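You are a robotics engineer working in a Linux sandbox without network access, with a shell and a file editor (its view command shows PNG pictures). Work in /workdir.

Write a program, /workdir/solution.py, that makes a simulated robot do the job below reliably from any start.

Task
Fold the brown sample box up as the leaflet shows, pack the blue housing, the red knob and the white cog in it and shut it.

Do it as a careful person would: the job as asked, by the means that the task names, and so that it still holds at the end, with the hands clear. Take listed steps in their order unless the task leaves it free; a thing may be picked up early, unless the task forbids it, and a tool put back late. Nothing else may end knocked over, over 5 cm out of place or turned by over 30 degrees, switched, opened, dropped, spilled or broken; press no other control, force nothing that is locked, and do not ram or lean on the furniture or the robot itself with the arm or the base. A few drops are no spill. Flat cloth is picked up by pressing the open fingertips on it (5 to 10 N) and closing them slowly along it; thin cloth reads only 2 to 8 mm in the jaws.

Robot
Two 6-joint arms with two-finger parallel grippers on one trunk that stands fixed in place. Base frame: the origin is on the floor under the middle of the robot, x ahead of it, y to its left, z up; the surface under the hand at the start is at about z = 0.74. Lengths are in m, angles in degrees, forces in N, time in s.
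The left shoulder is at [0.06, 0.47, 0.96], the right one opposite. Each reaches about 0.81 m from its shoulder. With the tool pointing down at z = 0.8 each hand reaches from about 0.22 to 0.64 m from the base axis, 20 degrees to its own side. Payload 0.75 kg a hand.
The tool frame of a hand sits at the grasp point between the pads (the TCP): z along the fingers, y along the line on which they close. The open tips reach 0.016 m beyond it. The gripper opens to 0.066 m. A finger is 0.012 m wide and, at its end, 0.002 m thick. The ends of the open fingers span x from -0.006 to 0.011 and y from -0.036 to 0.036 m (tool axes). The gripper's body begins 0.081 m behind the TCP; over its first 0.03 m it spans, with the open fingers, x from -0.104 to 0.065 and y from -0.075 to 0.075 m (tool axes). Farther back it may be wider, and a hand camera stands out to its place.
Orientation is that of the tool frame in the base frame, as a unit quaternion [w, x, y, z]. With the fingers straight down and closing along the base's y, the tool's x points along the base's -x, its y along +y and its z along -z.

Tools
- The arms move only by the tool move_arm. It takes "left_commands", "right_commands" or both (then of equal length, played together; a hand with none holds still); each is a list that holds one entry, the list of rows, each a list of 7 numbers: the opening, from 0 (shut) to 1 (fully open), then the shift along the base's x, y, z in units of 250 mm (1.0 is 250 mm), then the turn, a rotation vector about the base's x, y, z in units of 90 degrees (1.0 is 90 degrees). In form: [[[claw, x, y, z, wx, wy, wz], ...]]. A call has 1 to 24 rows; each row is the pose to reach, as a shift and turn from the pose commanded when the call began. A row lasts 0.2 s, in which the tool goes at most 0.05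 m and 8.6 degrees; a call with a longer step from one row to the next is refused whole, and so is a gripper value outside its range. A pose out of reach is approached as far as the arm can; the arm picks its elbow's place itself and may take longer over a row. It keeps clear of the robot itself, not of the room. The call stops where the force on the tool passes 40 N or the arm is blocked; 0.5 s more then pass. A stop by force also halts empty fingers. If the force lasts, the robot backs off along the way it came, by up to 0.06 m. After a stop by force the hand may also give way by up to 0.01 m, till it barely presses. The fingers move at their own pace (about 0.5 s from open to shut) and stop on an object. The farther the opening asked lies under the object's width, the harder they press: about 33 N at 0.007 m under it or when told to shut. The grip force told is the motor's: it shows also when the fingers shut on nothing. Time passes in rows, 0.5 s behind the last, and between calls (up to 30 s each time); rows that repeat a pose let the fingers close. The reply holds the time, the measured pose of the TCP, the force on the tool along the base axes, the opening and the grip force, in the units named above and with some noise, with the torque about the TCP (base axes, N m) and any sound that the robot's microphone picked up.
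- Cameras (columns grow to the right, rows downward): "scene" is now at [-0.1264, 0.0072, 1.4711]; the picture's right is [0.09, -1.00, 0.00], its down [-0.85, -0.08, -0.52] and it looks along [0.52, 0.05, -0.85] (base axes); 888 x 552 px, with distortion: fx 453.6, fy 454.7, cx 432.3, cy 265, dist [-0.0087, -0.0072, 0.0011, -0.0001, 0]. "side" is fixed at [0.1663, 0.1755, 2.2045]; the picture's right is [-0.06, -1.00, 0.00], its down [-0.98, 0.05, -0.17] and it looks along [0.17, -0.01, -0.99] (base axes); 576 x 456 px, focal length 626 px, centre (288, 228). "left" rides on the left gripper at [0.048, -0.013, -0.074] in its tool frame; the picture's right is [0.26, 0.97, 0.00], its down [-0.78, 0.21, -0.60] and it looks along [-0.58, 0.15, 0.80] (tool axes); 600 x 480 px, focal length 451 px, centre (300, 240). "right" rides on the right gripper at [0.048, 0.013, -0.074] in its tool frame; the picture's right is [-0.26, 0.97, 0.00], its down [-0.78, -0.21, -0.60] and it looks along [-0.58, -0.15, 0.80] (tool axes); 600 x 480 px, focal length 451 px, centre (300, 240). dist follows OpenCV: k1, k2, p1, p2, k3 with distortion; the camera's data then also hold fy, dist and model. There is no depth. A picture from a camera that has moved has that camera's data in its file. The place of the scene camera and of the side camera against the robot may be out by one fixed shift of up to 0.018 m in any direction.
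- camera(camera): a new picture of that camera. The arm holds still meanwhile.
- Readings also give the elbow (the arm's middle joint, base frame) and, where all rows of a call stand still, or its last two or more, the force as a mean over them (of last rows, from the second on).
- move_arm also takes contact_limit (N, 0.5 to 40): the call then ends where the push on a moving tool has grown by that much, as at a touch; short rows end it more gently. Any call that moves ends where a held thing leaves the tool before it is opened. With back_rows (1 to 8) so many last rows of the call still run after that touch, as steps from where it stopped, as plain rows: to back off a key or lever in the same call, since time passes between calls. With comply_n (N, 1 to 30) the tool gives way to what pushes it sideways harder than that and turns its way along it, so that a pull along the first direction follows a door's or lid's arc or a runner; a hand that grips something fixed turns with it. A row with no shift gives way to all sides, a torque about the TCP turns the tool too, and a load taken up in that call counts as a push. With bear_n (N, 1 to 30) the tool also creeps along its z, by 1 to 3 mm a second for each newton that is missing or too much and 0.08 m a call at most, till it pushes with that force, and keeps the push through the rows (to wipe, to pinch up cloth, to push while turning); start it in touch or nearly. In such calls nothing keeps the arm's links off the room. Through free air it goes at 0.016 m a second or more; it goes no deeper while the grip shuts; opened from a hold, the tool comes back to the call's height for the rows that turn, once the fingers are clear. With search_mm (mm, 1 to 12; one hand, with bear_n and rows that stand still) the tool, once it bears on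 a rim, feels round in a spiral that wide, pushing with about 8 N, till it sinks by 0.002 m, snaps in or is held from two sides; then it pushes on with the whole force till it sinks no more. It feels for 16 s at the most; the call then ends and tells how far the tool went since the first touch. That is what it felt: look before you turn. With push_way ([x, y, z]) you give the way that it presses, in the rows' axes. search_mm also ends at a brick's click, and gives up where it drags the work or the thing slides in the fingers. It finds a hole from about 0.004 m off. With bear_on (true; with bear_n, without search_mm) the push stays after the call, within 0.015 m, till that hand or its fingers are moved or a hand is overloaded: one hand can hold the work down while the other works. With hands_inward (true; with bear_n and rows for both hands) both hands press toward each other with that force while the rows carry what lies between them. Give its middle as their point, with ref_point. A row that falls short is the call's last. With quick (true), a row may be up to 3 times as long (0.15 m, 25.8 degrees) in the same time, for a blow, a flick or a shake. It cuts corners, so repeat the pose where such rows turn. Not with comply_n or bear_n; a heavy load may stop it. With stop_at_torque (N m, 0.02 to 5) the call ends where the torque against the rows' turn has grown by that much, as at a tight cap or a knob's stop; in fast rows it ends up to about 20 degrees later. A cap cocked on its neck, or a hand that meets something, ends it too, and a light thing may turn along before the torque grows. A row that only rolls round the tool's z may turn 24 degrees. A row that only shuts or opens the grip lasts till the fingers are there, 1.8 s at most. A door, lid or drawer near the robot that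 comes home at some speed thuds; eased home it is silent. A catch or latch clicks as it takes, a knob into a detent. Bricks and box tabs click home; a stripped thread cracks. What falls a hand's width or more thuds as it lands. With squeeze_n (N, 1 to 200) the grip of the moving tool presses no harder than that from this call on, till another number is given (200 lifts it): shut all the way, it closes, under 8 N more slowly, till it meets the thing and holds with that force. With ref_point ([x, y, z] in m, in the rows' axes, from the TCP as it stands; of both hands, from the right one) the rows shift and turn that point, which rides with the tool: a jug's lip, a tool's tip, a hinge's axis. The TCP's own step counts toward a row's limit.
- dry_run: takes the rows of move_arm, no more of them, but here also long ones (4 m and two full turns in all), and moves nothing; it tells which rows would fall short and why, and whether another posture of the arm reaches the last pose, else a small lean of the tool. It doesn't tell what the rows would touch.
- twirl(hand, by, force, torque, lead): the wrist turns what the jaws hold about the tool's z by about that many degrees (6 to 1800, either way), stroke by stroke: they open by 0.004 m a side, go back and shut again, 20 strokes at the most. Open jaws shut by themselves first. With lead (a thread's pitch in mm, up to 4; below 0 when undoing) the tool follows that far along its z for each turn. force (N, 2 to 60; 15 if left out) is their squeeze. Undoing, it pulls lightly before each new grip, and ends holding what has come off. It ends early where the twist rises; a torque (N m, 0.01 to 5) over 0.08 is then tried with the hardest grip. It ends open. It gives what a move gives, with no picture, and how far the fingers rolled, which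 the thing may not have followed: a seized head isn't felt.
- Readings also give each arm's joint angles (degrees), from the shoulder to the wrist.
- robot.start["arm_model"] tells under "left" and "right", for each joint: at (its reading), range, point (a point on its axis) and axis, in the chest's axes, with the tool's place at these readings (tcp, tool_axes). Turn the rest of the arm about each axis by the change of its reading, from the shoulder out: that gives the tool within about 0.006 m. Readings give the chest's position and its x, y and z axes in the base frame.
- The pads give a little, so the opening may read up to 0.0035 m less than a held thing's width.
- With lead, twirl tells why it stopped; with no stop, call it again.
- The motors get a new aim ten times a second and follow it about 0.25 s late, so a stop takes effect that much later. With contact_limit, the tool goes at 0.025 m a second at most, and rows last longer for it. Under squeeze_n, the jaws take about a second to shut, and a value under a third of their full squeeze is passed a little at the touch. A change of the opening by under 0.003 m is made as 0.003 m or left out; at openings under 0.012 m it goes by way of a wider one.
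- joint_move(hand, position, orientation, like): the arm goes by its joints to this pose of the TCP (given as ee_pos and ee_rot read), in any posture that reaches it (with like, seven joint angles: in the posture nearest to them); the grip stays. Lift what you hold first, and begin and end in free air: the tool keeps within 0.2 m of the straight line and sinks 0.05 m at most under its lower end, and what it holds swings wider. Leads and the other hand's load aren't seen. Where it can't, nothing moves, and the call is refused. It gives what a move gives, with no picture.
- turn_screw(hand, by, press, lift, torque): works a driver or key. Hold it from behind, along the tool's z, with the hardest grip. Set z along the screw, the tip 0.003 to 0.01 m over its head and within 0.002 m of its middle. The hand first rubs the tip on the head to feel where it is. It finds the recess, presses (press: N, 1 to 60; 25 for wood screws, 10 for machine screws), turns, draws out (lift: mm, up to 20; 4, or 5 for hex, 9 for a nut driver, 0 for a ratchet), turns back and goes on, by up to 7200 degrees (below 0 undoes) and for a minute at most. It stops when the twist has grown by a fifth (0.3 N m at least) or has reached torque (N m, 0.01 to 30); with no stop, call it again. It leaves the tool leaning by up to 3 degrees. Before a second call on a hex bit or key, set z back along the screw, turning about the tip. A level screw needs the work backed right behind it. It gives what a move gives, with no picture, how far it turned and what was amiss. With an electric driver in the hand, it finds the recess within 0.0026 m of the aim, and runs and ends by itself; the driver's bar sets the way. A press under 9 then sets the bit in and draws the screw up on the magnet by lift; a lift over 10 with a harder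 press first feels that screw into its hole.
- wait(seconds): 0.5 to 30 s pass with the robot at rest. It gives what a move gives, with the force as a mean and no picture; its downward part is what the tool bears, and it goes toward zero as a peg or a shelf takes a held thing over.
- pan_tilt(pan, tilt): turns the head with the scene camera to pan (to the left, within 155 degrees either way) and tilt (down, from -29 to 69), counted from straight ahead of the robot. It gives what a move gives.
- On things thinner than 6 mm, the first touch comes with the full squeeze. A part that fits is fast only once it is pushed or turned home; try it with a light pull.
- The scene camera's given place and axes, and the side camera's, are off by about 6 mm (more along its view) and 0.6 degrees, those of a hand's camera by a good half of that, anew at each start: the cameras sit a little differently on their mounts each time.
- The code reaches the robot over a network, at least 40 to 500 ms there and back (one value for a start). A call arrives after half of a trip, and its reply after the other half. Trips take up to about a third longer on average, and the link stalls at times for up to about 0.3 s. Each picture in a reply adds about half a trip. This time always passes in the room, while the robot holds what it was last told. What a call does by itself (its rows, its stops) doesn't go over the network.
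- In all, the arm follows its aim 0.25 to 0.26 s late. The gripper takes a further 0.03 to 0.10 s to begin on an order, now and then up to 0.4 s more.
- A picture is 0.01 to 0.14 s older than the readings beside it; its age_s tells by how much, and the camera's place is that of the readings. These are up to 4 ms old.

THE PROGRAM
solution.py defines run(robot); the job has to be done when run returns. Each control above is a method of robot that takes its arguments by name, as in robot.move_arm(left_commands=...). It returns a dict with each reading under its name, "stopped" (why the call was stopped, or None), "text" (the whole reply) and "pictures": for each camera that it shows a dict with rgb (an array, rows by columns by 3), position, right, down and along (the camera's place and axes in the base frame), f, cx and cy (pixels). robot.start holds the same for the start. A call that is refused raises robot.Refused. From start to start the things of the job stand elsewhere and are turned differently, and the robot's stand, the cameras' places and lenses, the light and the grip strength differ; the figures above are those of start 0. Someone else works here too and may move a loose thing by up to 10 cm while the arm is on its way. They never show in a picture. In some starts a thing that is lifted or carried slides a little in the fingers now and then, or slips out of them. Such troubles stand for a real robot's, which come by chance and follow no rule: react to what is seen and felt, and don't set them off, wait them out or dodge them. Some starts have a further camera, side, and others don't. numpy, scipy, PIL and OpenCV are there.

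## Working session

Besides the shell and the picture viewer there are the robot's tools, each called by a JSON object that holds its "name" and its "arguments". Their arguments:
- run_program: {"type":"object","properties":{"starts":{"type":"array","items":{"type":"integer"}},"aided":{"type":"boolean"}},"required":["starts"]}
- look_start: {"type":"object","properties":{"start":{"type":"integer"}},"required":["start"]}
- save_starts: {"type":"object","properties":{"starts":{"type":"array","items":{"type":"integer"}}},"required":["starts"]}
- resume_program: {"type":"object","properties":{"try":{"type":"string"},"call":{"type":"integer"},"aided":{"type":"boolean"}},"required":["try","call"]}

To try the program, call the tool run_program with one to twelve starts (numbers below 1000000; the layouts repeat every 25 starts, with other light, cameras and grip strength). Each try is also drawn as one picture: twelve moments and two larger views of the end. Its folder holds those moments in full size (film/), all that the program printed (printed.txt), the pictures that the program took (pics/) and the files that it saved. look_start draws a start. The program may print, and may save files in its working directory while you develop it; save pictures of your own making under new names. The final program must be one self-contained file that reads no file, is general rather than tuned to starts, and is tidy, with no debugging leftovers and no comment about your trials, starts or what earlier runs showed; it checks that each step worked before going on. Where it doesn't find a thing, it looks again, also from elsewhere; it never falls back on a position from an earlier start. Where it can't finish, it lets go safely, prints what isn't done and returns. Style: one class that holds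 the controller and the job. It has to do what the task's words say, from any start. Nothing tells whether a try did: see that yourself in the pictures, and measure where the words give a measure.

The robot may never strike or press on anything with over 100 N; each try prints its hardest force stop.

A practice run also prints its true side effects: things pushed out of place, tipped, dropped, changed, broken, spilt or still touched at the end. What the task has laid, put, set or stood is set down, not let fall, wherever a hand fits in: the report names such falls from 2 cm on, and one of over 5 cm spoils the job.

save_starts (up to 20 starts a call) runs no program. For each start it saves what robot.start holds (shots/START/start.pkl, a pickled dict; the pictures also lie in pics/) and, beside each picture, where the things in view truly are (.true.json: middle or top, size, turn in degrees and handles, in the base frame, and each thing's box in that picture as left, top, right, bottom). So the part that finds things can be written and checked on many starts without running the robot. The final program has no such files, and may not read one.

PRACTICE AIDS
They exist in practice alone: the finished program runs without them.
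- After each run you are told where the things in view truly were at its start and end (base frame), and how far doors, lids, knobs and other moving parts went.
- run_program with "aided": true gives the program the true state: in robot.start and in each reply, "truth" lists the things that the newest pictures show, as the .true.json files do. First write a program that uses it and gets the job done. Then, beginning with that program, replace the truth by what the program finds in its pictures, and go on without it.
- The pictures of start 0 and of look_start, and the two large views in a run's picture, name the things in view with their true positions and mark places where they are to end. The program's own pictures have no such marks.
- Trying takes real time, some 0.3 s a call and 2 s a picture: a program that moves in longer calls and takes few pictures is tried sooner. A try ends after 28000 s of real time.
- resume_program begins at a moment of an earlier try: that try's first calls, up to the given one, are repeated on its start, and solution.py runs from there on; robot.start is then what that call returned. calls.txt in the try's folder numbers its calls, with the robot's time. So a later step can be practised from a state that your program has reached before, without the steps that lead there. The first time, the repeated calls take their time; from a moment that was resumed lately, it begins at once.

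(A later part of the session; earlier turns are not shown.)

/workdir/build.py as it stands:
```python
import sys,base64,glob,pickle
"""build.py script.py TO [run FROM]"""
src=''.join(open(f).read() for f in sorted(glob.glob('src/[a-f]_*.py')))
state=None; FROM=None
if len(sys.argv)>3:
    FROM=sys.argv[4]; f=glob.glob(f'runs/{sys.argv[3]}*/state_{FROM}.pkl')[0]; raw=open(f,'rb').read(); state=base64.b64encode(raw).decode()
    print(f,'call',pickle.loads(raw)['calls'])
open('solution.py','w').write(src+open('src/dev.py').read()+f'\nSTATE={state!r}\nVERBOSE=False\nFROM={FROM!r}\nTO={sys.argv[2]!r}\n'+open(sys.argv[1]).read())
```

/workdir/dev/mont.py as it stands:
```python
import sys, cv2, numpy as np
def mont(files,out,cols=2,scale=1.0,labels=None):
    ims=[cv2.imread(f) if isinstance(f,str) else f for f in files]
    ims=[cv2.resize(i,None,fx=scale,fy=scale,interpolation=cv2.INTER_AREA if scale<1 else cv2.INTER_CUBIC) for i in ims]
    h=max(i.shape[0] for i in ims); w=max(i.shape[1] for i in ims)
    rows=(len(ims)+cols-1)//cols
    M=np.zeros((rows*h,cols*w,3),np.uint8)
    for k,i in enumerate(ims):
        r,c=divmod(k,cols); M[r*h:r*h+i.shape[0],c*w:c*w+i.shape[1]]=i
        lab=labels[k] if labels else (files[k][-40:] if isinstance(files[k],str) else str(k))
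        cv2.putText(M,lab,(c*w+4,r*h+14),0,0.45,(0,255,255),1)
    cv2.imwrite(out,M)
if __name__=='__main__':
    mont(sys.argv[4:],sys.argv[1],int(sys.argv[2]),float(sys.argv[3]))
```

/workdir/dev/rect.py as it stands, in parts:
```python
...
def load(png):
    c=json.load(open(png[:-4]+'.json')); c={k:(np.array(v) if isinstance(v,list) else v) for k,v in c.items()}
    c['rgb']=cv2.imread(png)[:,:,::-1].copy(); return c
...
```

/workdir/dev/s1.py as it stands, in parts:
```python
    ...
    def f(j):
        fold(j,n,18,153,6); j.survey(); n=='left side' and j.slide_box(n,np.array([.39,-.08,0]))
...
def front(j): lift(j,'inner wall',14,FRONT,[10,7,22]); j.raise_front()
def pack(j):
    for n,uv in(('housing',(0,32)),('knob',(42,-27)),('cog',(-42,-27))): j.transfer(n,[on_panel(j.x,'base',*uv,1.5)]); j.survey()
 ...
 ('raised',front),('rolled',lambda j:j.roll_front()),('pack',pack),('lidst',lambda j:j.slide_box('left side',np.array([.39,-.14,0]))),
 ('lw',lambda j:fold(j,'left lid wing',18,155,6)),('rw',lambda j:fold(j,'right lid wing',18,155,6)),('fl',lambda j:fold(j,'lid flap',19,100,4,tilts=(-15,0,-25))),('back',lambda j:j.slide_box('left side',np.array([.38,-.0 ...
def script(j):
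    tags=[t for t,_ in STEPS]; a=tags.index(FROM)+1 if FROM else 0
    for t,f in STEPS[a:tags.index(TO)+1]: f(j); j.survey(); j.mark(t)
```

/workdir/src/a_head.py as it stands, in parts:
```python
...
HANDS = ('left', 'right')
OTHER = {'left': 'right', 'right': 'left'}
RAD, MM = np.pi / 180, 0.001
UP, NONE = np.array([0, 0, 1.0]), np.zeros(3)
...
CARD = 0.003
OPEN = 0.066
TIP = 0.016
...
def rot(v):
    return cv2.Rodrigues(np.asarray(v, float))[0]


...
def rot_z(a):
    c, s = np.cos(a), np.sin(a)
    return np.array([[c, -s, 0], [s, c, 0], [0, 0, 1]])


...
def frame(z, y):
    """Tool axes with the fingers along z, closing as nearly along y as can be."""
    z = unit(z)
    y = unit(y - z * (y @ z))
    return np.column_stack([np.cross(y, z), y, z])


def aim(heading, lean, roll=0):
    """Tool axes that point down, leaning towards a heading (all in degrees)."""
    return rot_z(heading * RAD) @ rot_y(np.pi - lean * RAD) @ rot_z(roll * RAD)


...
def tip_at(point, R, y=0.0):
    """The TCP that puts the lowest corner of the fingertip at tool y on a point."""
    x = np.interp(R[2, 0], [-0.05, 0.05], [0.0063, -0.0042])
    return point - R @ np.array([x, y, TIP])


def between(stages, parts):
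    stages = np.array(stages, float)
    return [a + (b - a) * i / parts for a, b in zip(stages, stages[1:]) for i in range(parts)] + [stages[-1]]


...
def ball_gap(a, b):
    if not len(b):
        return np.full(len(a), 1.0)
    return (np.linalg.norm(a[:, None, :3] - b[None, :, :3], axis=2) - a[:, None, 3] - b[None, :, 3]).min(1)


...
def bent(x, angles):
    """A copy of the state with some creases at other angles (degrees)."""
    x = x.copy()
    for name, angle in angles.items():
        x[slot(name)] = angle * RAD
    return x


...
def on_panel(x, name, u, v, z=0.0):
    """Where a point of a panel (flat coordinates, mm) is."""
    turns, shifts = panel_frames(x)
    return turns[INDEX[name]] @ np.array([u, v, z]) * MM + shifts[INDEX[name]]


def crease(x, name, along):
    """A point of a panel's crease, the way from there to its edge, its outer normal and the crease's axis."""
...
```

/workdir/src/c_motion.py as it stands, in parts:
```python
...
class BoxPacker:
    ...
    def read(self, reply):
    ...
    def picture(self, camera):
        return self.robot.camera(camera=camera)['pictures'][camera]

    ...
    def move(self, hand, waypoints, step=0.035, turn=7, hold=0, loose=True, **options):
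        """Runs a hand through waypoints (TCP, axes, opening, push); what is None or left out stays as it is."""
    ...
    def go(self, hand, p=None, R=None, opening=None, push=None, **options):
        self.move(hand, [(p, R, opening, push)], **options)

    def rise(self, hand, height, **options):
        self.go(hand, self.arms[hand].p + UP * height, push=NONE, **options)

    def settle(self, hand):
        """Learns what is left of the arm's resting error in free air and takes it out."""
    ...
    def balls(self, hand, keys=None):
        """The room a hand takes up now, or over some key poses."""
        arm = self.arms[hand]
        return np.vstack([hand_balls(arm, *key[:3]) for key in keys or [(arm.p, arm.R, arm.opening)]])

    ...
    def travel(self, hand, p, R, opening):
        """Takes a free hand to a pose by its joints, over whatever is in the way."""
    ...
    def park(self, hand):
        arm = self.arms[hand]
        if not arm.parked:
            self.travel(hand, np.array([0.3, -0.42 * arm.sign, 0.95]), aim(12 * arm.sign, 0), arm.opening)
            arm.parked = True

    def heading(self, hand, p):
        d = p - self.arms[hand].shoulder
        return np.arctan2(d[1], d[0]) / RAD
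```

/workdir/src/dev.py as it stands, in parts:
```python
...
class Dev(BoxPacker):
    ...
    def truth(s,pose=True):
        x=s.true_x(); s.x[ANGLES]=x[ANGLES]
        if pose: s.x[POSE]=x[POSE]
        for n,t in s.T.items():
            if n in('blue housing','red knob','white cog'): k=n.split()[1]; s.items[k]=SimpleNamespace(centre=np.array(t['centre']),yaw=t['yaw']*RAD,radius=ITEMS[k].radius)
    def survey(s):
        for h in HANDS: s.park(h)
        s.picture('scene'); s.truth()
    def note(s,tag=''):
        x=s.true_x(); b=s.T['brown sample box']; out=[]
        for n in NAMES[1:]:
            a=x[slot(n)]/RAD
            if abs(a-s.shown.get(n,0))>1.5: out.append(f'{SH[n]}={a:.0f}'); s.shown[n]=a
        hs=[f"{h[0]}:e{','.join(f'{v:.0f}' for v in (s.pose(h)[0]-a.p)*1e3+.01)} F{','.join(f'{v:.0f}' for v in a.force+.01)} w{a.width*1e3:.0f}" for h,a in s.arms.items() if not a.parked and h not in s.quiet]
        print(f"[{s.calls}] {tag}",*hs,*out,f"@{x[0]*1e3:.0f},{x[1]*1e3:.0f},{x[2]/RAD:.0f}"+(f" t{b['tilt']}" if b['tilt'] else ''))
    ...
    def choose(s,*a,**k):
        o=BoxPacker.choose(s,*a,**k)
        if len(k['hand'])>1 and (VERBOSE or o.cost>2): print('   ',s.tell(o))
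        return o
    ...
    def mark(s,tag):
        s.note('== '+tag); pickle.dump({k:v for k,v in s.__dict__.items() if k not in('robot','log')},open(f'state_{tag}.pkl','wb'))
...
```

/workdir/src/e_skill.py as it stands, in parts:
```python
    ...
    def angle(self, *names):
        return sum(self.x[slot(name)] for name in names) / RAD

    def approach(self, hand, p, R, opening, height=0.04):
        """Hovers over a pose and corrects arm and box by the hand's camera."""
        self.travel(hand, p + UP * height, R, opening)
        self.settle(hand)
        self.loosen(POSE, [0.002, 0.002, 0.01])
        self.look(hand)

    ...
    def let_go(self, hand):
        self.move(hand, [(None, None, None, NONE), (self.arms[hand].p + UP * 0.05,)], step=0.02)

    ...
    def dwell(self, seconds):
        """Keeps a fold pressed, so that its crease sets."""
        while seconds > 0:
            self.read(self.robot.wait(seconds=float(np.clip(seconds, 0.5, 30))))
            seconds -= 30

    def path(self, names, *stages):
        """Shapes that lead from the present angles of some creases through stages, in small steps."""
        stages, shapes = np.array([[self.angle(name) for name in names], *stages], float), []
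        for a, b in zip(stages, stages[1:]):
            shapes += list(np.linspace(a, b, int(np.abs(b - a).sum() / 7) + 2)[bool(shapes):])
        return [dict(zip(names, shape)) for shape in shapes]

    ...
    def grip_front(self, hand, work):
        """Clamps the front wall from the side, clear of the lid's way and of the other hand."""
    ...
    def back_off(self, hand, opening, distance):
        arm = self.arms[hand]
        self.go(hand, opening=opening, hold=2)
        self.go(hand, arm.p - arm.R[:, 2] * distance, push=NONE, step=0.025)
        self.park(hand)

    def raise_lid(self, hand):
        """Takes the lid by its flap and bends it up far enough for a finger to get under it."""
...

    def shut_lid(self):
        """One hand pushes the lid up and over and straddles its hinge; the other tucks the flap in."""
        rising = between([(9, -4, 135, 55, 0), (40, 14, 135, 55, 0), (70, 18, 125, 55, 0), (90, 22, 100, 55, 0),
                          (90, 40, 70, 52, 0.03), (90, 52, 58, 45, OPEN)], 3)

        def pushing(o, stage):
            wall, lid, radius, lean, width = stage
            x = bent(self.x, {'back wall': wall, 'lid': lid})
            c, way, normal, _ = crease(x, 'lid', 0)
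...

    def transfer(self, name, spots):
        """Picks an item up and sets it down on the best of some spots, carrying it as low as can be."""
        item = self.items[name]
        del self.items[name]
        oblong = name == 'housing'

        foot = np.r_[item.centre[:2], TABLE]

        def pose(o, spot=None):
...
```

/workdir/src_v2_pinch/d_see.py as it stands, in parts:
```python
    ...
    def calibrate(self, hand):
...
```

View /workdir/v/m.png

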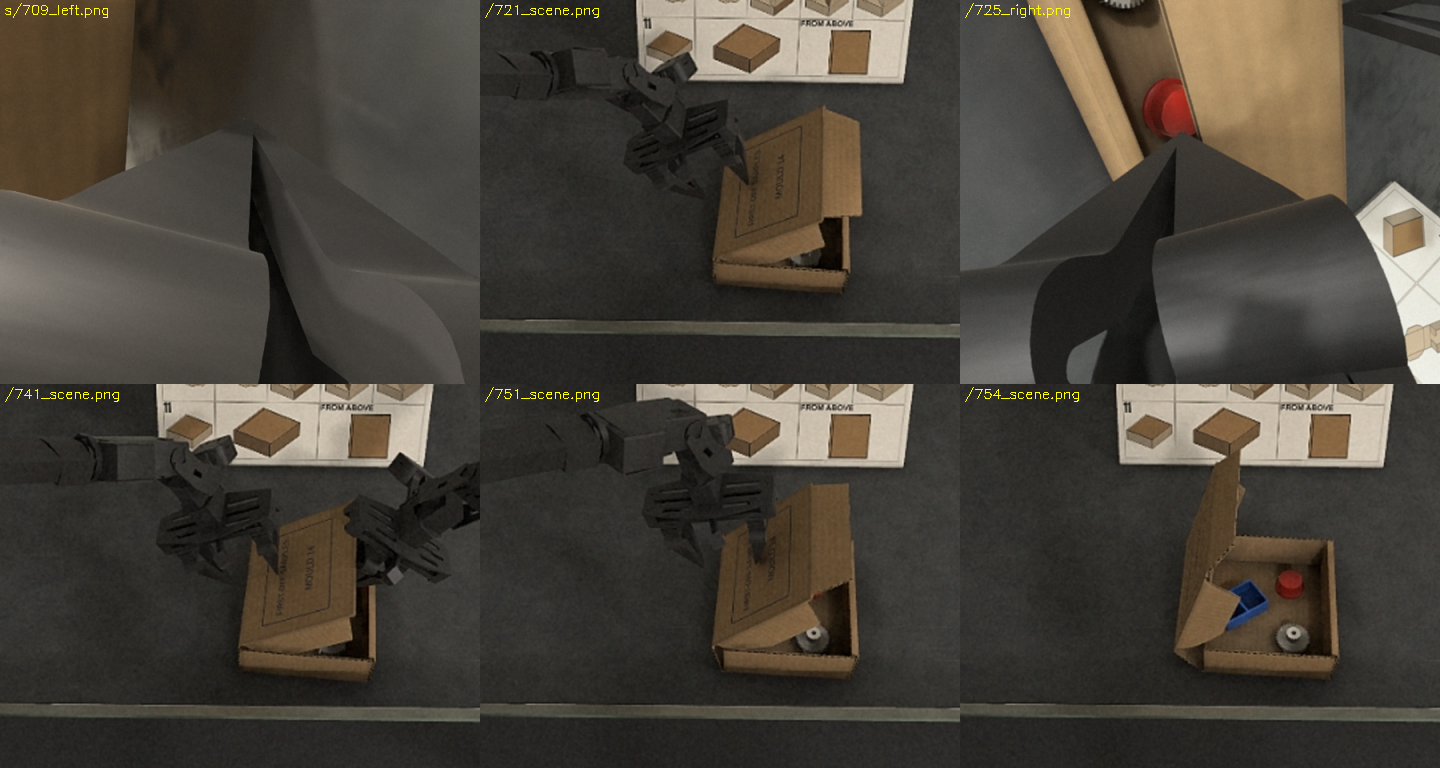

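```bash
cd /workdir && python3 - <<'E'
s=open('src/e_skill.py').read()
a=s.index('    def shut_lid(self):'); b=s.index('    def transfer(')
new='''    def on_lid(self, o, stage):
        """The pose in which shut fingertips bear on the lid from behind."""
        wall, lid, radius, lean = stage
        x = bent(self.x, {'back wall': wall, 'lid': lid})
        c, way, normal, _ = crease(x, 'lid', 0)
        R = aim(self.x[2] / RAD - 90 + o.turn, lean, o.roll)
        return c + way * radius * MM + normal * 0.004 - R[:, 2] * TIP, R, 0, x

    def swing_lid(self):
        """One hand clamps the front wall while the other pushes the lid up from below and over the box."""
        rising = between([(9, -4, 135, 55), (40, 14, 135, 55), (70, 18, 130, 55), (90, 22, 125, 50), (90, 46, 122, 45)], 3)
        closing = between([rising[-1], (90, 66, 112, 40)], 3)
        o = self.choose(lambda o: [self.on_lid(o, stage) for stage in (rising + closing)[::3]],
                        lambda o: abs(o.turn) / 40 + abs(o.roll) / 200, hand=HANDS, turn=(0, 15, -15, 30, -30),
                        roll=(0, 45, -45, 90, -90))
        hand = o.hand
        self.grip_front(OTHER[hand], [self.on_lid(o, stage) for stage in rising[::3]])
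        self.raise_lid(hand)
        p, R = self.on_lid(o, rising[0])[:2]
        self.approach(hand, p + rot_z(self.x[2]) @ [0, 0.05, 0], R, 0, 0)
        self.go(hand, *self.on_lid(o, rising[0])[:2], step=0.02, hold=1)
        self.move(hand, [self.on_lid(o, stage)[:2] for stage in rising[1:]], step=0.02, hold=1)
        self.note('lid')
        self.x = self.on_lid(o, rising[-1])[3]
        self.back_off(OTHER[hand], 0.022, 0.08)
        self.move(hand, [self.on_lid(o, stage)[:2] for stage in closing[1:]], step=0.012, hold=1)
        self.x = self.on_lid(o, closing[-1])[3]
        return hand

    def tuck_flap(self, hand):
        """Takes the lid over by its flap and tucks that in, while the other hand backs the box."""
        backer, ahead, rest = OTHER[hand], self.x[2] / RAD - 90, self.angle('lid flap')

        def tucking(o, lid, flap, radius, back=0.0):
            x = bent(self.x, {'back wall': 90, 'lid': lid, 'lid flap': flap})
            c, way, normal, _ = crease(x, 'lid flap', 0)
            R = aim(ahead + 180, o.lean, o.roll)
            return c + way * radius * MM + normal * (0.003 + back) - R @ [0.001, 0, TIP], R, 0, x

        def backing(o, back=0.0):
            R = aim(ahead, o.lean, o.roll)
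            return on_panel(self.x, 'base', 0, 85 + back, 41) - R @ [0.001, 0, TIP], R, 0, self.x

        lid = self.angle('lid')
        o = self.choose(lambda o: [tucking(o, lid, rest, 26), tucking(o, 78, 102, 26)], lambda o: abs(o.lean - 35) / 40,
                        self.balls(backer), hand=[hand], lean=(25, 35, 45), roll=(90, -90))
        b = self.choose(lambda b: [backing(b)], lambda b: abs(b.lean - 50) / 40, hand=[backer], lean=(40, 50, 60),
                        roll=(90, -90))
        print(o, b)
        self.approach(hand, *tucking(o, lid, rest, 26, 0.03)[:3], 0)
        self.go(hand, *tucking(o, lid, rest, 26, 0.006)[:3], step=0.015, hold=1)
        self.settle(hand)
        self.go(hand, *tucking(o, lid + 1, rest + 5, 26)[:3], step=0.004, hold=1)
        self.note('at flap')
        self.rise(backer, 0.03, step=0.01)
        self.note('handed')
        self.travel(backer, *backing(b, 25)[:3])
        self.settle(backer)
        self.picture('scene')
        self.go(backer, *backing(b)[:3], step=0.008, hold=1)
        self.note('backed')
        for lid, flap, radius in (67, 80, 29), (67, 92, 29), (68, 104, 29), (73, 104, 29), (78, 103, 29):
            p, R, _, x = tucking(o, lid, flap, radius)
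            push = -crease(x, 'lid flap', 0)[2] * np.interp(flap, [rest, 104], [0, 8])
            self.go(hand, p, R, 0, push, step=0.005, hold=1)
            self.go(backer, push=-push * [1, 1, 0])
            self.note('tuck')
        self.picture('scene')
        self.go(backer, push=NONE)
        self.go(hand, push=NONE)
        self.note('eased')
        self.move(hand, [tucking(o, 78, 95, 22, 0.025)[:2]], step=0.01, hold=1)
        self.note('tucked')
        self.x = bent(self.x, {'lid': 78, 'lid flap': 97})
        self.back_off(backer, 0, 0.04)
        self.park(hand)

    def press_lid(self):
        stages = between([(90, self.angle('lid') - 10, 130, 25), (90, 90, 130, 25)], 4)
        o = self.choose(lambda o: [self.on_lid(o, stage) for stage in stages[::2]], lambda o: abs(o.turn) / 100,
                        hand=HANDS, turn=range(0, 360, 30), roll=[0])
        self.approach(o.hand, *self.on_lid(o, stages[0])[:3], 0.02)
        self.move(o.hand, [self.on_lid(o, stage)[:2] for stage in stages], step=0.008)
        self.go(o.hand, push=-UP * 8, hold=3)
        self.dwell(5)
        self.x = self.on_lid(o, stages[-1])[3]
        self.let_go(o.hand)

'''
s=s[:a]+new+s[b:]
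open('src/e_skill.py','w').write(s)
s=open('dev/s1.py').read()
s=s.replace("('shut',lambda j:j.shut_lid())]","('swung',swing),('tucked',lambda j:j.tuck_flap(OTHER[j.lidhand])),('shut',lambda j:(j.press_lid(),j.survey(),j.dwell(30),j.dwell(30)))]")
s=s.replace("def pack(j)","def swing(j): j.lidhand=j.swing_lid(); j.picture('scene')\ndef pack(j)")
s=s.replace("f(j); j.survey(); j.mark(t)","f(j); t=='swung' or j.survey(); j.mark(t)")
open('dev/s1.py','w').write(s)
E
python3 build.py dev/s1.py shut; timeout 550 python3 dev/fake.py 4 | tail -12; python3 build.py dev/s1.py shut 059 back
```

```text
slide_box left side
    right alon=0 side=1 lean=0 shar=1 cost=0.0364
== back 539.6
    left turn=0 roll=-45 cost=1.04
namespace(hand='right', along=-55, side=-1, height=0.032, lean=-40, cost=np.float64(1.7797898824196257))
raise_lid left
namespace(hand='left', along=0, side=1, lean=0, cost=np.float64(0.051130638201281955))
== swung 571.8000000000001
namespace(hand='right', lean=35, roll=90, cost=np.float64(0.008310594055868495)) namespace(hand='left', lean=50, roll=-90, cost=np.float64(0.04371811398774152))
== tucked 590.6
    left turn=30 roll=0 cost=0.477
== shut 602.6
runs/059_start4/state_back.pkl call 619
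```

{"name": "resume_program", "arguments": {"try": "059_start4", "call": 619, "aided": true}}

```text
start 4: the program ran to its end; ended at 1424 s after 78 calls; force stops 0; side effects: none; picture: runs/060_start4/film.png
truly, at the start (base frame, m): brown sample box middle [0.435, -0.02, 0.741], turned -2.0 degrees; blue housing middle [0.62, 0.39, 0.75], turned 100.0 degrees; brown sample box inside top [0.435, -0.019, 0.743], turned -2.0 degrees; red knob middle [0.516, -0.27, 0.75], turned -91.0 degrees; white cog middle [0.295, -0.218, 0.75], turned -129.0 degrees; brown sample box left back ear middle [0.321, 0.091, 0.741], turned to 0.0 degrees (shut 90.0, open 0.0); brown sample box left lid wing middle [0.335, 0.198, 0.741], turned to 0.0 degrees (shut 90.0, open 0.0); brown sample box back wall middle [0.438, 0.088, 0.741], turned to -0.0 degrees (shut 90.0, open 0.0); brown sample box left side middle [0.317, -0.016, 0.741], turned to 0.0 degrees (shut 90.0, open 0.0); brown sample box lid middle [0.442, 0.191, 0.741], turned to 0.0 degrees (shut 90.0, open 0.0); brown sample box left front ear middle [0.313, -0.124, 0.741], turned to -0.0 degrees (shut 90.0, open 0.0); brown sample box front wall middle [0.431, -0.129, 0.741], turned to -0.0 degrees (shut 90.0, open 0.0); brown sample box wall top middle [0.43, -0.158, 0.741], turned to -0.0 degrees (shut 90.0, open 0.0); brown sample box inner wall middle [0.429, -0.188, 0.741], turned to -0.0 degrees (shut 90.0, open 0.0); brown sample box lid flap middle [0.446, 0.289, 0.741], turned to 0.0 degrees (shut 90.0, open 0.0); brown sample box right back ear middle [0.556, 0.083, 0.741], turned to 0.0 degrees (shut 90.0, open 0.0)
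truly, at the end (base frame, m): brown sample box middle [0.381, -0.051, 0.741], turned -4.0 degrees; blue housing middle [0.389, -0.011, 0.753], turned 123.0 degrees; brown sample box inside top [0.381, -0.05, 0.743], turned -4.0 degrees; red knob middle [0.424, -0.083, 0.753], turned -20.0 degrees; white cog middle [0.338, -0.081, 0.753], turned -77.0 degrees; brown sample box wall top middle [0.376, -0.13, 0.795], turned to 79.6 degrees (shut 90.0, open 0.0); brown sample box front wall middle [0.375, -0.133, 0.768], turned to 89.6 degrees (shut 90.0, open 0.0); brown sample box inner wall middle [0.376, -0.126, 0.77], turned to 99.5 degrees (shut 90.0, open 0.0); spacer tube middle [0.325, -0.757, 0.828], turned -90.0 degrees; brown sample box lid middle [0.388, 0.068, 0.858], turned to 39.6 degrees (shut 90.0, open 0.0); brown sample box left lid wing middle [0.301, 0.053, 0.862], turned to 92.2 degrees (shut 90.0, open 0.0); brown sample box lid flap middle [0.387, 0.051, 0.945], turned to 62.2 degrees (shut 90.0, open 0.0); trimmed frame middle [0.517, -0.726, 0.815], turned 179.0 degrees; spacer tube middle [0.325, -0.817, 0.828], turned -90.0 degrees; brown sample box right lid wing middle [0.47, 0.042, 0.862], turned to 101.8 degrees (shut 90.0, open 0.0); brown sample box left side middle [0.289, -0.045, 0.768], turned to 88.7 degrees (shut 90.0, open 0.0)
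truly, parts that move: brown sample box left back ear turns from 90 (shut) to 0 (open) degrees: 0 at the start, 0 to 90 on the way, 86.9 at the end; brown sample box left lid wing turns from 90 (shut) to 0 (open) degrees: 0 at the start, 0 to 92.5 on the way, 92.2 at the end; brown sample box back wall turns from 90 (shut) to 0 (open) degrees: -0 at the start, -0.1 to 90.5 on the way, 48.6 at the end; brown sample box left side turns from 90 (shut) to 0 (open) degrees: 0 at the start, 0 to 88.8 on the way, 88.7 at the end; brown sample box lid turns from 90 (shut) to 0 (open) degrees: 0 at the start, 0 to 73.2 on the way, 39.6 at the end; brown sample box left front ear turns from 90 (shut) to 0 (open) degrees: -0 at the start, -0 to 89.7 on the way, 89.6 at the end; brown sample box front wall turns from 90 (shut) to 0 (open) degrees: -0 at the start, -0 to 90 on the way, 89.6 at the end; brown sample box wall top turns from 90 (shut) to 0 (open) degrees: -0 at the start, -0 to 80.1 on the way, 79.6 at the end
namespace(hand='right', along=-55, side=-1, height=0.032, lean=-40, cost=np.float64(1.8319044381339573))
namespace(hand='left', along=0, side=1, lean=0, cost=np.float64(0.05437877679132537))
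[636] peak l:e1,4,-2 F-9,8,-3 w2 r:e-1,-0,2 F-0,3,1 w9 lid=16 fl=44 @384,-38,-3 t1
[647] lid l:e3,1,-2 F-7,11,2 w0 r:e-1,-1,2 F3,7,-0 w9 bw=90 lid=43 fl=46 rbe=90 @385,-40,-3
[652] == swung l:e3,-3,-0 F-9,11,3 w0 lid=64 lbe=90 @385,-40,-3
namespace(hand='right', lean=35, roll=90, cost=np.float64(0.012314897912590687)) namespace(hand='left', lean=50, roll=-90, cost=np.float64(0.03960680747597797))
[660] at flap l:e3,-3,-1 F-8,10,2 w0 r:e1,-2,1 F1,-0,4 w0 fl=52 @385,-40,-3
[661] handed l:e1,-3,-2 F1,-1,-7 w0 r:e1,-2,1 F1,-1,5 w0 @385,-40,-3
[665] backed l:e-1,1,-2 F-7,7,4 w0 r:e1,-2,1 F1,0,5 w0 @385,-40,-3
[667] tuck l:e-1,-0,-3 F-7,10,5 w0 r:e0,0,0 F-5,-7,4 w0 bw=87 lid=72 fl=64 @384,-36,-3
[669] tuck l:e0,-1,-2 F-3,8,3 w0 r:e0,1,2 F-6,-9,3 w0 fl=82 @384,-37,-3
[671] tuck l:e-4,-6,-2 F-4,8,1 w0 r:e-2,7,5 F-6,-7,5 w0 bw=85 lid=60 fl=104 @382,-43,-3
[673] tuck l:e-6,-7,-2 F-4,7,2 w0 r:e-4,8,5 F2,-2,5 w0 lid=64 fl=106 @381,-45,-3
[675] tuck l:e-7,-7,-2 F-4,7,2 w0 r:e-4,7,4 F-1,-3,5 w0 lid=69 fl=108 @381,-45,-3
[678] eased l:e2,1,-3 F-8,6,4 w0 r:e1,-3,-1 F1,1,3 w0 bw=64 lid=40 fl=69 lbe=88 rbe=88 @381,-51,-4
[679] tucked l:e2,1,-3 F-7,5,5 w0 r:e0,-2,2 F7,6,-7 w0 @381,-51,-4
[684] == tucked bw=49 fl=62 @381,-51,-4
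[690] peak r:e-3,-6,-10 F0,1,4 w0 @381,-51,-4
[694] peak @381,-51,-4
[695] peak @381,-51,-4
[697] == shut @381,-51,-4
```

```bash
cd /workdir && cat > dev/last.py <<'E'
import cv2,glob,sys
sys.path.insert(0,'dev')
from mont import mont
fs=sorted(glob.glob(f'runs/{sys.argv[1]}*/pics/*{sys.argv[4] if len(sys.argv)>4 else ""}.png'),key=lambda f:int(f.split('/')[-1].split('_')[0]))[int(sys.argv[2]):int(sys.argv[3]) or None]
ims=[]
for f in fs:
    i=cv2.imread(f)
    ims.append(cv2.resize(i[130:370,290:590],(600,480),interpolation=cv2.INTER_CUBIC) if 'scene' in f else i)
mont(ims,'v/m.png',min(3,len(ims)),0.8,[f[-14:] for f in fs])
E
ls runs/060_start4/pics/*.png; python3 dev/last.py 060 -6 -3
```

```text
runs/060_start4/pics/686_scene.png
runs/060_start4/pics/690_right.png
runs/060_start4/pics/698_left.png
runs/060_start4/pics/711_left.png
runs/060_start4/pics/720_scene.png
runs/060_start4/pics/724_right.png
runs/060_start4/pics/732_scene.png
runs/060_start4/pics/744_scene.png
runs/060_start4/pics/752_scene.png
runs/060_start4/pics/756_right.png
runs/060_start4/pics/762_scene.png
runs/060_start4/pics/765_scene.png
```

View /workdir/v/m.png

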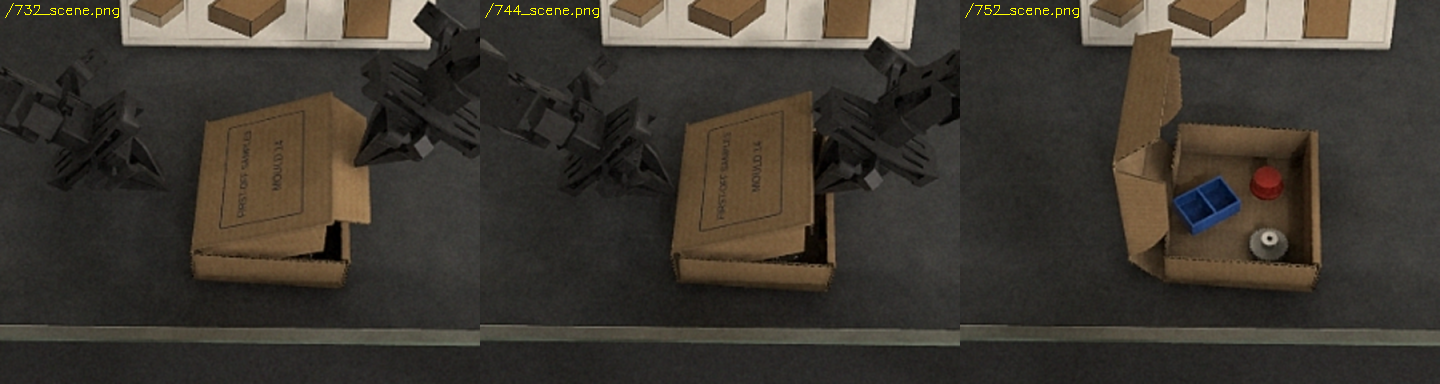

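```bash
cd /workdir && python3 - <<'E'
s=open('src/e_skill.py').read()
a=s.index('    def tuck_flap(self'); b=s.index('    def press_lid(')
new='''    def tuck_flap(self, hand):
        """Takes the lid over, one finger on it and one on its flap, and tucks that in while the other hand backs the box."""
        backer, ahead, rest, lid = OTHER[hand], self.x[2] / RAD - 90, self.angle('lid flap'), self.angle('lid')

        def straddle(o, lid, flap, radius, width=0.052, lift=0.0):
            x = bent(self.x, {'back wall': 90, 'lid': lid, 'lid flap': flap})
            c, way, normal, axis = crease(x, 'lid flap', 0)
            _, along, top, _ = crease(x, 'lid', 0)
            tip = c + way * radius * MM + normal * CARD / 2
            depth = (c - tip) @ top + CARD / 2
            R = frame(np.cross(axis, rot(axis * -lift * RAD) @ (top * depth - along * np.sqrt(width ** 2 - depth ** 2))), UP)
            R = rot(axis * (np.arcsin(depth / width) + lift * RAD)) @ frame(-top, -along * o.side)
            return tip_at(tip, R, -o.side * width / 2), R, width, x

        def pressing(o, lid):
            x = bent(self.x, {'back wall': 90, 'lid': lid, 'lid flap': 92})
            R = aim(ahead, 3, 90 * -o.side)
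            return tip_at(on_panel(x, 'lid', 0, 240, -1.5), R, o.side * OPEN / 2), R, OPEN, x

        def backing(o, back=0.0):
            R = aim(ahead, o.lean, o.roll)
            return on_panel(self.x, 'base', 0, 85 + back, 41) - R @ [0.001, 0, TIP], R, 0, self.x

        o = self.choose(lambda o: [straddle(o, lid, rest, 26, lift=35), straddle(o, 78, 101, 26), pressing(o, 90)],
                        lambda o: 0, hand=[hand], side=(1, -1))
        b = self.choose(lambda b: [backing(b)], lambda b: abs(b.lean - 55) / 40, self.balls(hand, [pressing(o, 90)]),
                        hand=[backer], lean=(45, 55, 65), roll=(90, -90, 0))
        p, R, width, _ = straddle(o, lid, rest, 26, lift=35)
        print(o, b, ball_gap(self.balls(hand, [(p, R, width)]), self.balls(backer)).min(), straddle(o, 78, 101, 26)[1], pressing(o, 90)[1])
        self.approach(hand, p - R[:, 2] * 0.03, R, width, 0)
        p = straddle(o, lid, rest, 26, lift=35)[0]
        self.go(hand, p + UP * 0.007, R, step=0.015, hold=1)
        self.settle(hand)
        self.go(hand, *straddle(o, lid + 1, rest + 5, 26, lift=30)[:3], step=0.004, hold=1)
        self.rise(backer, 0.03, step=0.01)
        self.travel(backer, *backing(b, 25)[:3])
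        self.settle(backer)
        self.go(backer, *backing(b)[:3], step=0.008, hold=1)
        self.note('backed')
        self.go(hand, *straddle(o, lid + 1, rest + 5, 26)[:3], hold=1)
        self.picture('scene')
        for lid, flap, radius in (67, 80, 28), (67, 92, 29), (68, 104, 30), (73, 104, 30), (78, 101, 26):
            p, R, _, x = straddle(o, lid, flap, radius)
            push = -crease(x, 'lid flap', 0)[2] * np.interp(flap, [rest, 104], [0, 6])
            self.go(hand, p, R, None, push, step=0.005, hold=1)
            self.go(backer, push=-push * [1, 1, 0])
            self.note('tuck')
        self.picture('scene')
        self.go(backer, push=NONE)
        self.go(hand, *pressing(o, 79)[:3], -UP * 2, step=0.005, hold=2)
        self.note('eased')
        self.move(hand, [(*pressing(o, 85)[:3], -UP * 5), (*pressing(o, 90)[:3], -UP * 8)], step=0.005, hold=2)
        self.x = pressing(o, 90)[3]
        self.dwell(5)
        self.let_go(hand)
        self.picture('scene')
        self.note('free')
        self.back_off(backer, 0, 0.04)
        self.park(hand)

'''
new=new.replace("            R = frame(np.cross(axis, rot(axis * -lift * RAD) @ (top * depth - along * np.sqrt(width ** 2 - depth ** 2))), UP)\n","")
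s=s[:a]+new+s[b:]
open('src/e_skill.py','w').write(s)
s=open('dev/s1.py').read()
s=s.replace("(j.press_lid(),j.survey(),j.dwell(30),j.dwell(30))","(j.dwell(30),j.survey(),j.dwell(30))")
open('dev/s1.py','w').write(s)
E
python3 build.py dev/s1.py shut; timeout 550 python3 dev/fake.py 4 | tail -12; python3 build.py dev/s1.py shut 060 swung
```

```text
    left turn=0 roll=-45 cost=1.04
namespace(hand='right', along=-55, side=-1, height=0.032, lean=-40, cost=np.float64(1.7797898824196257))
raise_lid left
namespace(hand='left', along=0, side=1, lean=0, cost=np.float64(0.051130638201281955))
== swung 571.8000000000001
namespace(hand='right', side=1, cost=np.float64(0.05750856806300596)) namespace(hand='left', lean=55, roll=-90, cost=np.float64(0.05356348997554665)) 0.02635141062453117 [[-1.   -0.   -0.  ]
 [-0.    0.94  0.34]
 [ 0.    0.34 -0.94]] [[-1.    0.    0.  ]
 [-0.    1.   -0.05]
 [-0.   -0.05 -1.  ]]
== tucked 595.2
== shut 595.2
runs/060_start4/state_swung.pkl call 652
```

{"name": "resume_program", "arguments": {"try": "060_start4", "call": 652, "aided": true}}

```text
start 4: the program ran to its end; ended at 1414 s after 41 calls; force stops 0; side effects: none; picture: runs/061_start4/film.png
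truly, at the start (base frame, m): brown sample box middle [0.435, -0.02, 0.741], turned -2.0 degrees; blue housing middle [0.62, 0.39, 0.75], turned 100.0 degrees; brown sample box inside top [0.435, -0.019, 0.743], turned -2.0 degrees; red knob middle [0.516, -0.27, 0.75], turned -91.0 degrees; white cog middle [0.295, -0.218, 0.75], turned -129.0 degrees; brown sample box left back ear middle [0.321, 0.091, 0.741], turned to 0.0 degrees (shut 90.0, open 0.0); brown sample box left lid wing middle [0.335, 0.198, 0.741], turned to 0.0 degrees (shut 90.0, open 0.0); brown sample box back wall middle [0.438, 0.088, 0.741], turned to -0.0 degrees (shut 90.0, open 0.0); brown sample box left side middle [0.317, -0.016, 0.741], turned to 0.0 degrees (shut 90.0, open 0.0); brown sample box lid middle [0.442, 0.191, 0.741], turned to 0.0 degrees (shut 90.0, open 0.0); brown sample box left front ear middle [0.313, -0.124, 0.741], turned to -0.0 degrees (shut 90.0, open 0.0); brown sample box front wall middle [0.431, -0.129, 0.741], turned to -0.0 degrees (shut 90.0, open 0.0); brown sample box wall top middle [0.43, -0.158, 0.741], turned to -0.0 degrees (shut 90.0, open 0.0); brown sample box inner wall middle [0.429, -0.188, 0.741], turned to -0.0 degrees (shut 90.0, open 0.0); brown sample box lid flap middle [0.446, 0.289, 0.741], turned to 0.0 degrees (shut 90.0, open 0.0); brown sample box right back ear middle [0.556, 0.083, 0.741], turned to 0.0 degrees (shut 90.0, open 0.0)
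truly, at the end (base frame, m): brown sample box middle [0.384, -0.037, 0.741], turned -4.0 degrees; blue housing middle [0.392, 0.0, 0.753], turned 122.0 degrees; brown sample box inside top [0.384, -0.036, 0.743], turned -4.0 degrees; red knob middle [0.427, -0.071, 0.753], turned -21.0 degrees; white cog middle [0.341, -0.068, 0.753], turned -77.0 degrees; brown sample box wall top middle [0.379, -0.116, 0.795], turned to 79.6 degrees (shut 90.0, open 0.0); spacer tube middle [0.325, -0.757, 0.828], turned -90.0 degrees; brown sample box front wall middle [0.378, -0.119, 0.768], turned to 89.6 degrees (shut 90.0, open 0.0); brown sample box inner wall middle [0.379, -0.112, 0.77], turned to 99.5 degrees (shut 90.0, open 0.0); brown sample box lid flap middle [0.379, -0.107, 0.766], turned to 85.2 degrees (shut 90.0, open 0.0); trimmed frame middle [0.517, -0.726, 0.815], turned 179.0 degrees; spacer tube middle [0.325, -0.817, 0.828], turned -90.0 degrees; peg board middle [0.325, -0.787, 0.76], turned -90.0 degrees; brown sample box left back ear middle [0.327, 0.045, 0.768], turned to 89.8 degrees (shut 90.0, open 0.0); brown sample box back wall middle [0.39, 0.045, 0.768], turned to 87.8 degrees (shut 90.0, open 0.0); brown sample box lid middle [0.384, -0.03, 0.791], turned to 94.6 degrees (shut 90.0, open 0.0)
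truly, parts that move: brown sample box left back ear turns from 90 (shut) to 0 (open) degrees: 0 at the start, 0 to 90.2 on the way, 89.8 at the end; brown sample box left lid wing turns from 90 (shut) to 0 (open) degrees: 0 at the start, 0 to 92.5 on the way, 92.3 at the end; brown sample box back wall turns from 90 (shut) to 0 (open) degrees: -0 at the start, -0 to 90.5 on the way, 87.8 at the end; brown sample box left side turns from 90 (shut) to 0 (open) degrees: 0 at the start, 0 to 89.7 on the way, 89.7 at the end; brown sample box lid turns from 90 (shut) to 0 (open) degrees: 0 at the start, 0 to 94.6 on the way, 94.6 at the end; brown sample box left front ear turns from 90 (shut) to 0 (open) degrees: -0 at the start, -0 to -0 on the way, -0 at the end; brown sample box front wall turns from 90 (shut) to 0 (open) degrees: -0 at the start, -0 to 90 on the way, 89.6 at the end; brown sample box wall top turns from 90 (shut) to 0 (open) degrees: -0 at the start, -0 to 80.1 on the way, 79.6 at the end
namespace(hand='right', side=1, cost=np.float64(0.060029558941867345)) namespace(hand='left', lean=55, roll=-90, cost=np.float64(0.04916233478659343)) 0.023742232330442002 [[-1.    0.05  0.02]
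 [ 0.05  0.94  0.34]
 [-0.    0.34 -0.94]] [[-1.    0.05 -0.  ]
 [ 0.05  1.   -0.05]
 [-0.   -0.05 -1.  ]]
[665] backed l:e1,3,-4 F-7,5,6 w0 r:e0,0,0 F-7,-6,3 w52 fl=51 @385,-40,-3
[669] tuck l:e1,3,-4 F-2,4,2 w0 r:e-3,2,2 F10,10,-2 w52 bw=86 lid=73 fl=57 @384,-36,-4
[671] tuck l:e1,3,-4 F-5,7,3 w0 r:e-3,3,2 F9,9,-3 w52 fl=73 @384,-36,-4
[673] tuck l:e1,2,-3 F-3,8,3 w0 r:e-3,4,3 F0,-2,5 w52 fl=90 @384,-36,-4
[675] tuck l:e1,1,-3 F-2,6,3 w0 r:e-3,5,5 F9,6,-2 w52 lid=75 fl=95 @384,-37,-4
[677] tuck l:e1,1,-3 F-2,6,2 w0 r:e-4,4,3 F1,-2,4 w52 lid=79 fl=93 @384,-37,-4
[680] eased l:e1,2,-4 F-2,1,2 w0 r:e-2,2,1 F-7,-6,3 w66 lid=81 @384,-37,-4
[681] peak l:e1,2,-4 F-2,2,2 w0 r:e-3,-3,-7 F0,2,8 w66 bw=88 lid=94 fl=85 @384,-37,-4
[684] free l:e1,2,-4 F-2,2,1 w0 r:e-0,1,2 F1,2,-6 w66 @384,-37,-4
[689] == tucked @384,-37,-4
[689] peak @384,-37,-4
[691] peak @384,-37,-4
[693] == shut @384,-37,-4
```

```bash
cd /workdir && cp -r src src_v3_shut && cat > dev/p2.py <<'E'
def script(j):
    j.truth(); j.robot.pan_tilt(pan=0,tilt=55); j.survey()
    for h in HANDS: j.calibrate(h); j.park(h)
    for n,it in j.items.items():
        h='left' if it.centre[1]>0 else 'right'
        def keys(o):
            return [(it.centre+UP*.06,aim(j.heading(h,it.centre),o.lean),OPEN,j.x)]
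        o=j.choose(keys,lambda o:o.lean/40,hand=[h],lean=(0,10,20,30,40))
        j.travel(h,*keys(o)[0][:3]); j.settle(h); j.picture(h); j.park(h)
E
python3 build.py dev/p2.py x; python3 - <<'E'
import json
for n in range(13):
    T=json.load(open(f'/workdir/shots/{n}/pics/000_scene.true.json')); T=T if isinstance(T,list) else T['things']
    print(n,*[f"{t['name'].split()[-1][:4]}({t['centre'][0]:.2f},{t['centre'][1]:.2f},{t['yaw']:.0f})" for t in T if 'now' not in t and 'centre' in t])
E
```

```text
0 box(0.43,0.01,21) hous(0.40,0.53,168) knob(0.35,-0.31,-62) cog(0.51,-0.24,-19)
1 box(0.46,-0.09,-2) hous(0.41,0.35,-175) knob(0.30,-0.28,104) cog(0.64,-0.30,158)
2 box(0.39,0.04,155) hous(0.34,0.35,-116) knob(0.58,-0.29,176) cog(0.48,-0.19,164)
3 box(0.30,-0.07,-33) hous(0.46,0.44,-24) knob(0.35,-0.31,30) cog(0.43,-0.30,20)
4 box(0.43,-0.02,-2) hous(0.62,0.39,100) knob(0.52,-0.27,-91) cog(0.29,-0.22,-129)
5 box(0.34,0.17,177) hous(0.36,0.49,118) knob(0.26,-0.32,-59) cog(0.48,-0.26,-102)
6 box(0.42,0.19,116) hous(0.35,0.49,93) knob(0.55,-0.07,-71) cog(0.28,-0.31,-139)
7 box(0.37,0.07,16) hous(0.31,0.49,42) knob(0.38,-0.24,-160) cog(0.31,-0.19,61)
8 box(0.34,-0.05,21) hous(0.43,0.36,-70) knob(0.43,-0.31,-67) cog(0.39,-0.46,59)
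9 box(0.37,0.10,-142) hous(0.40,0.38,63) knob(0.49,-0.36,177) cog(0.52,-0.27,-78)
10 box(0.41,-0.12,8) hous(0.33,0.33,149) knob(0.67,-0.17,-162) cog(0.31,-0.32,-13)
11 box(0.30,-0.03,18) hous(0.38,0.39,-102) knob(0.57,-0.18,-133) cog(0.32,-0.40,-139)
12 box(0.40,0.04,-33) hous(0.38,0.43,124) knob(0.50,-0.28,7) cog(0.40,-0.23,-133)
```

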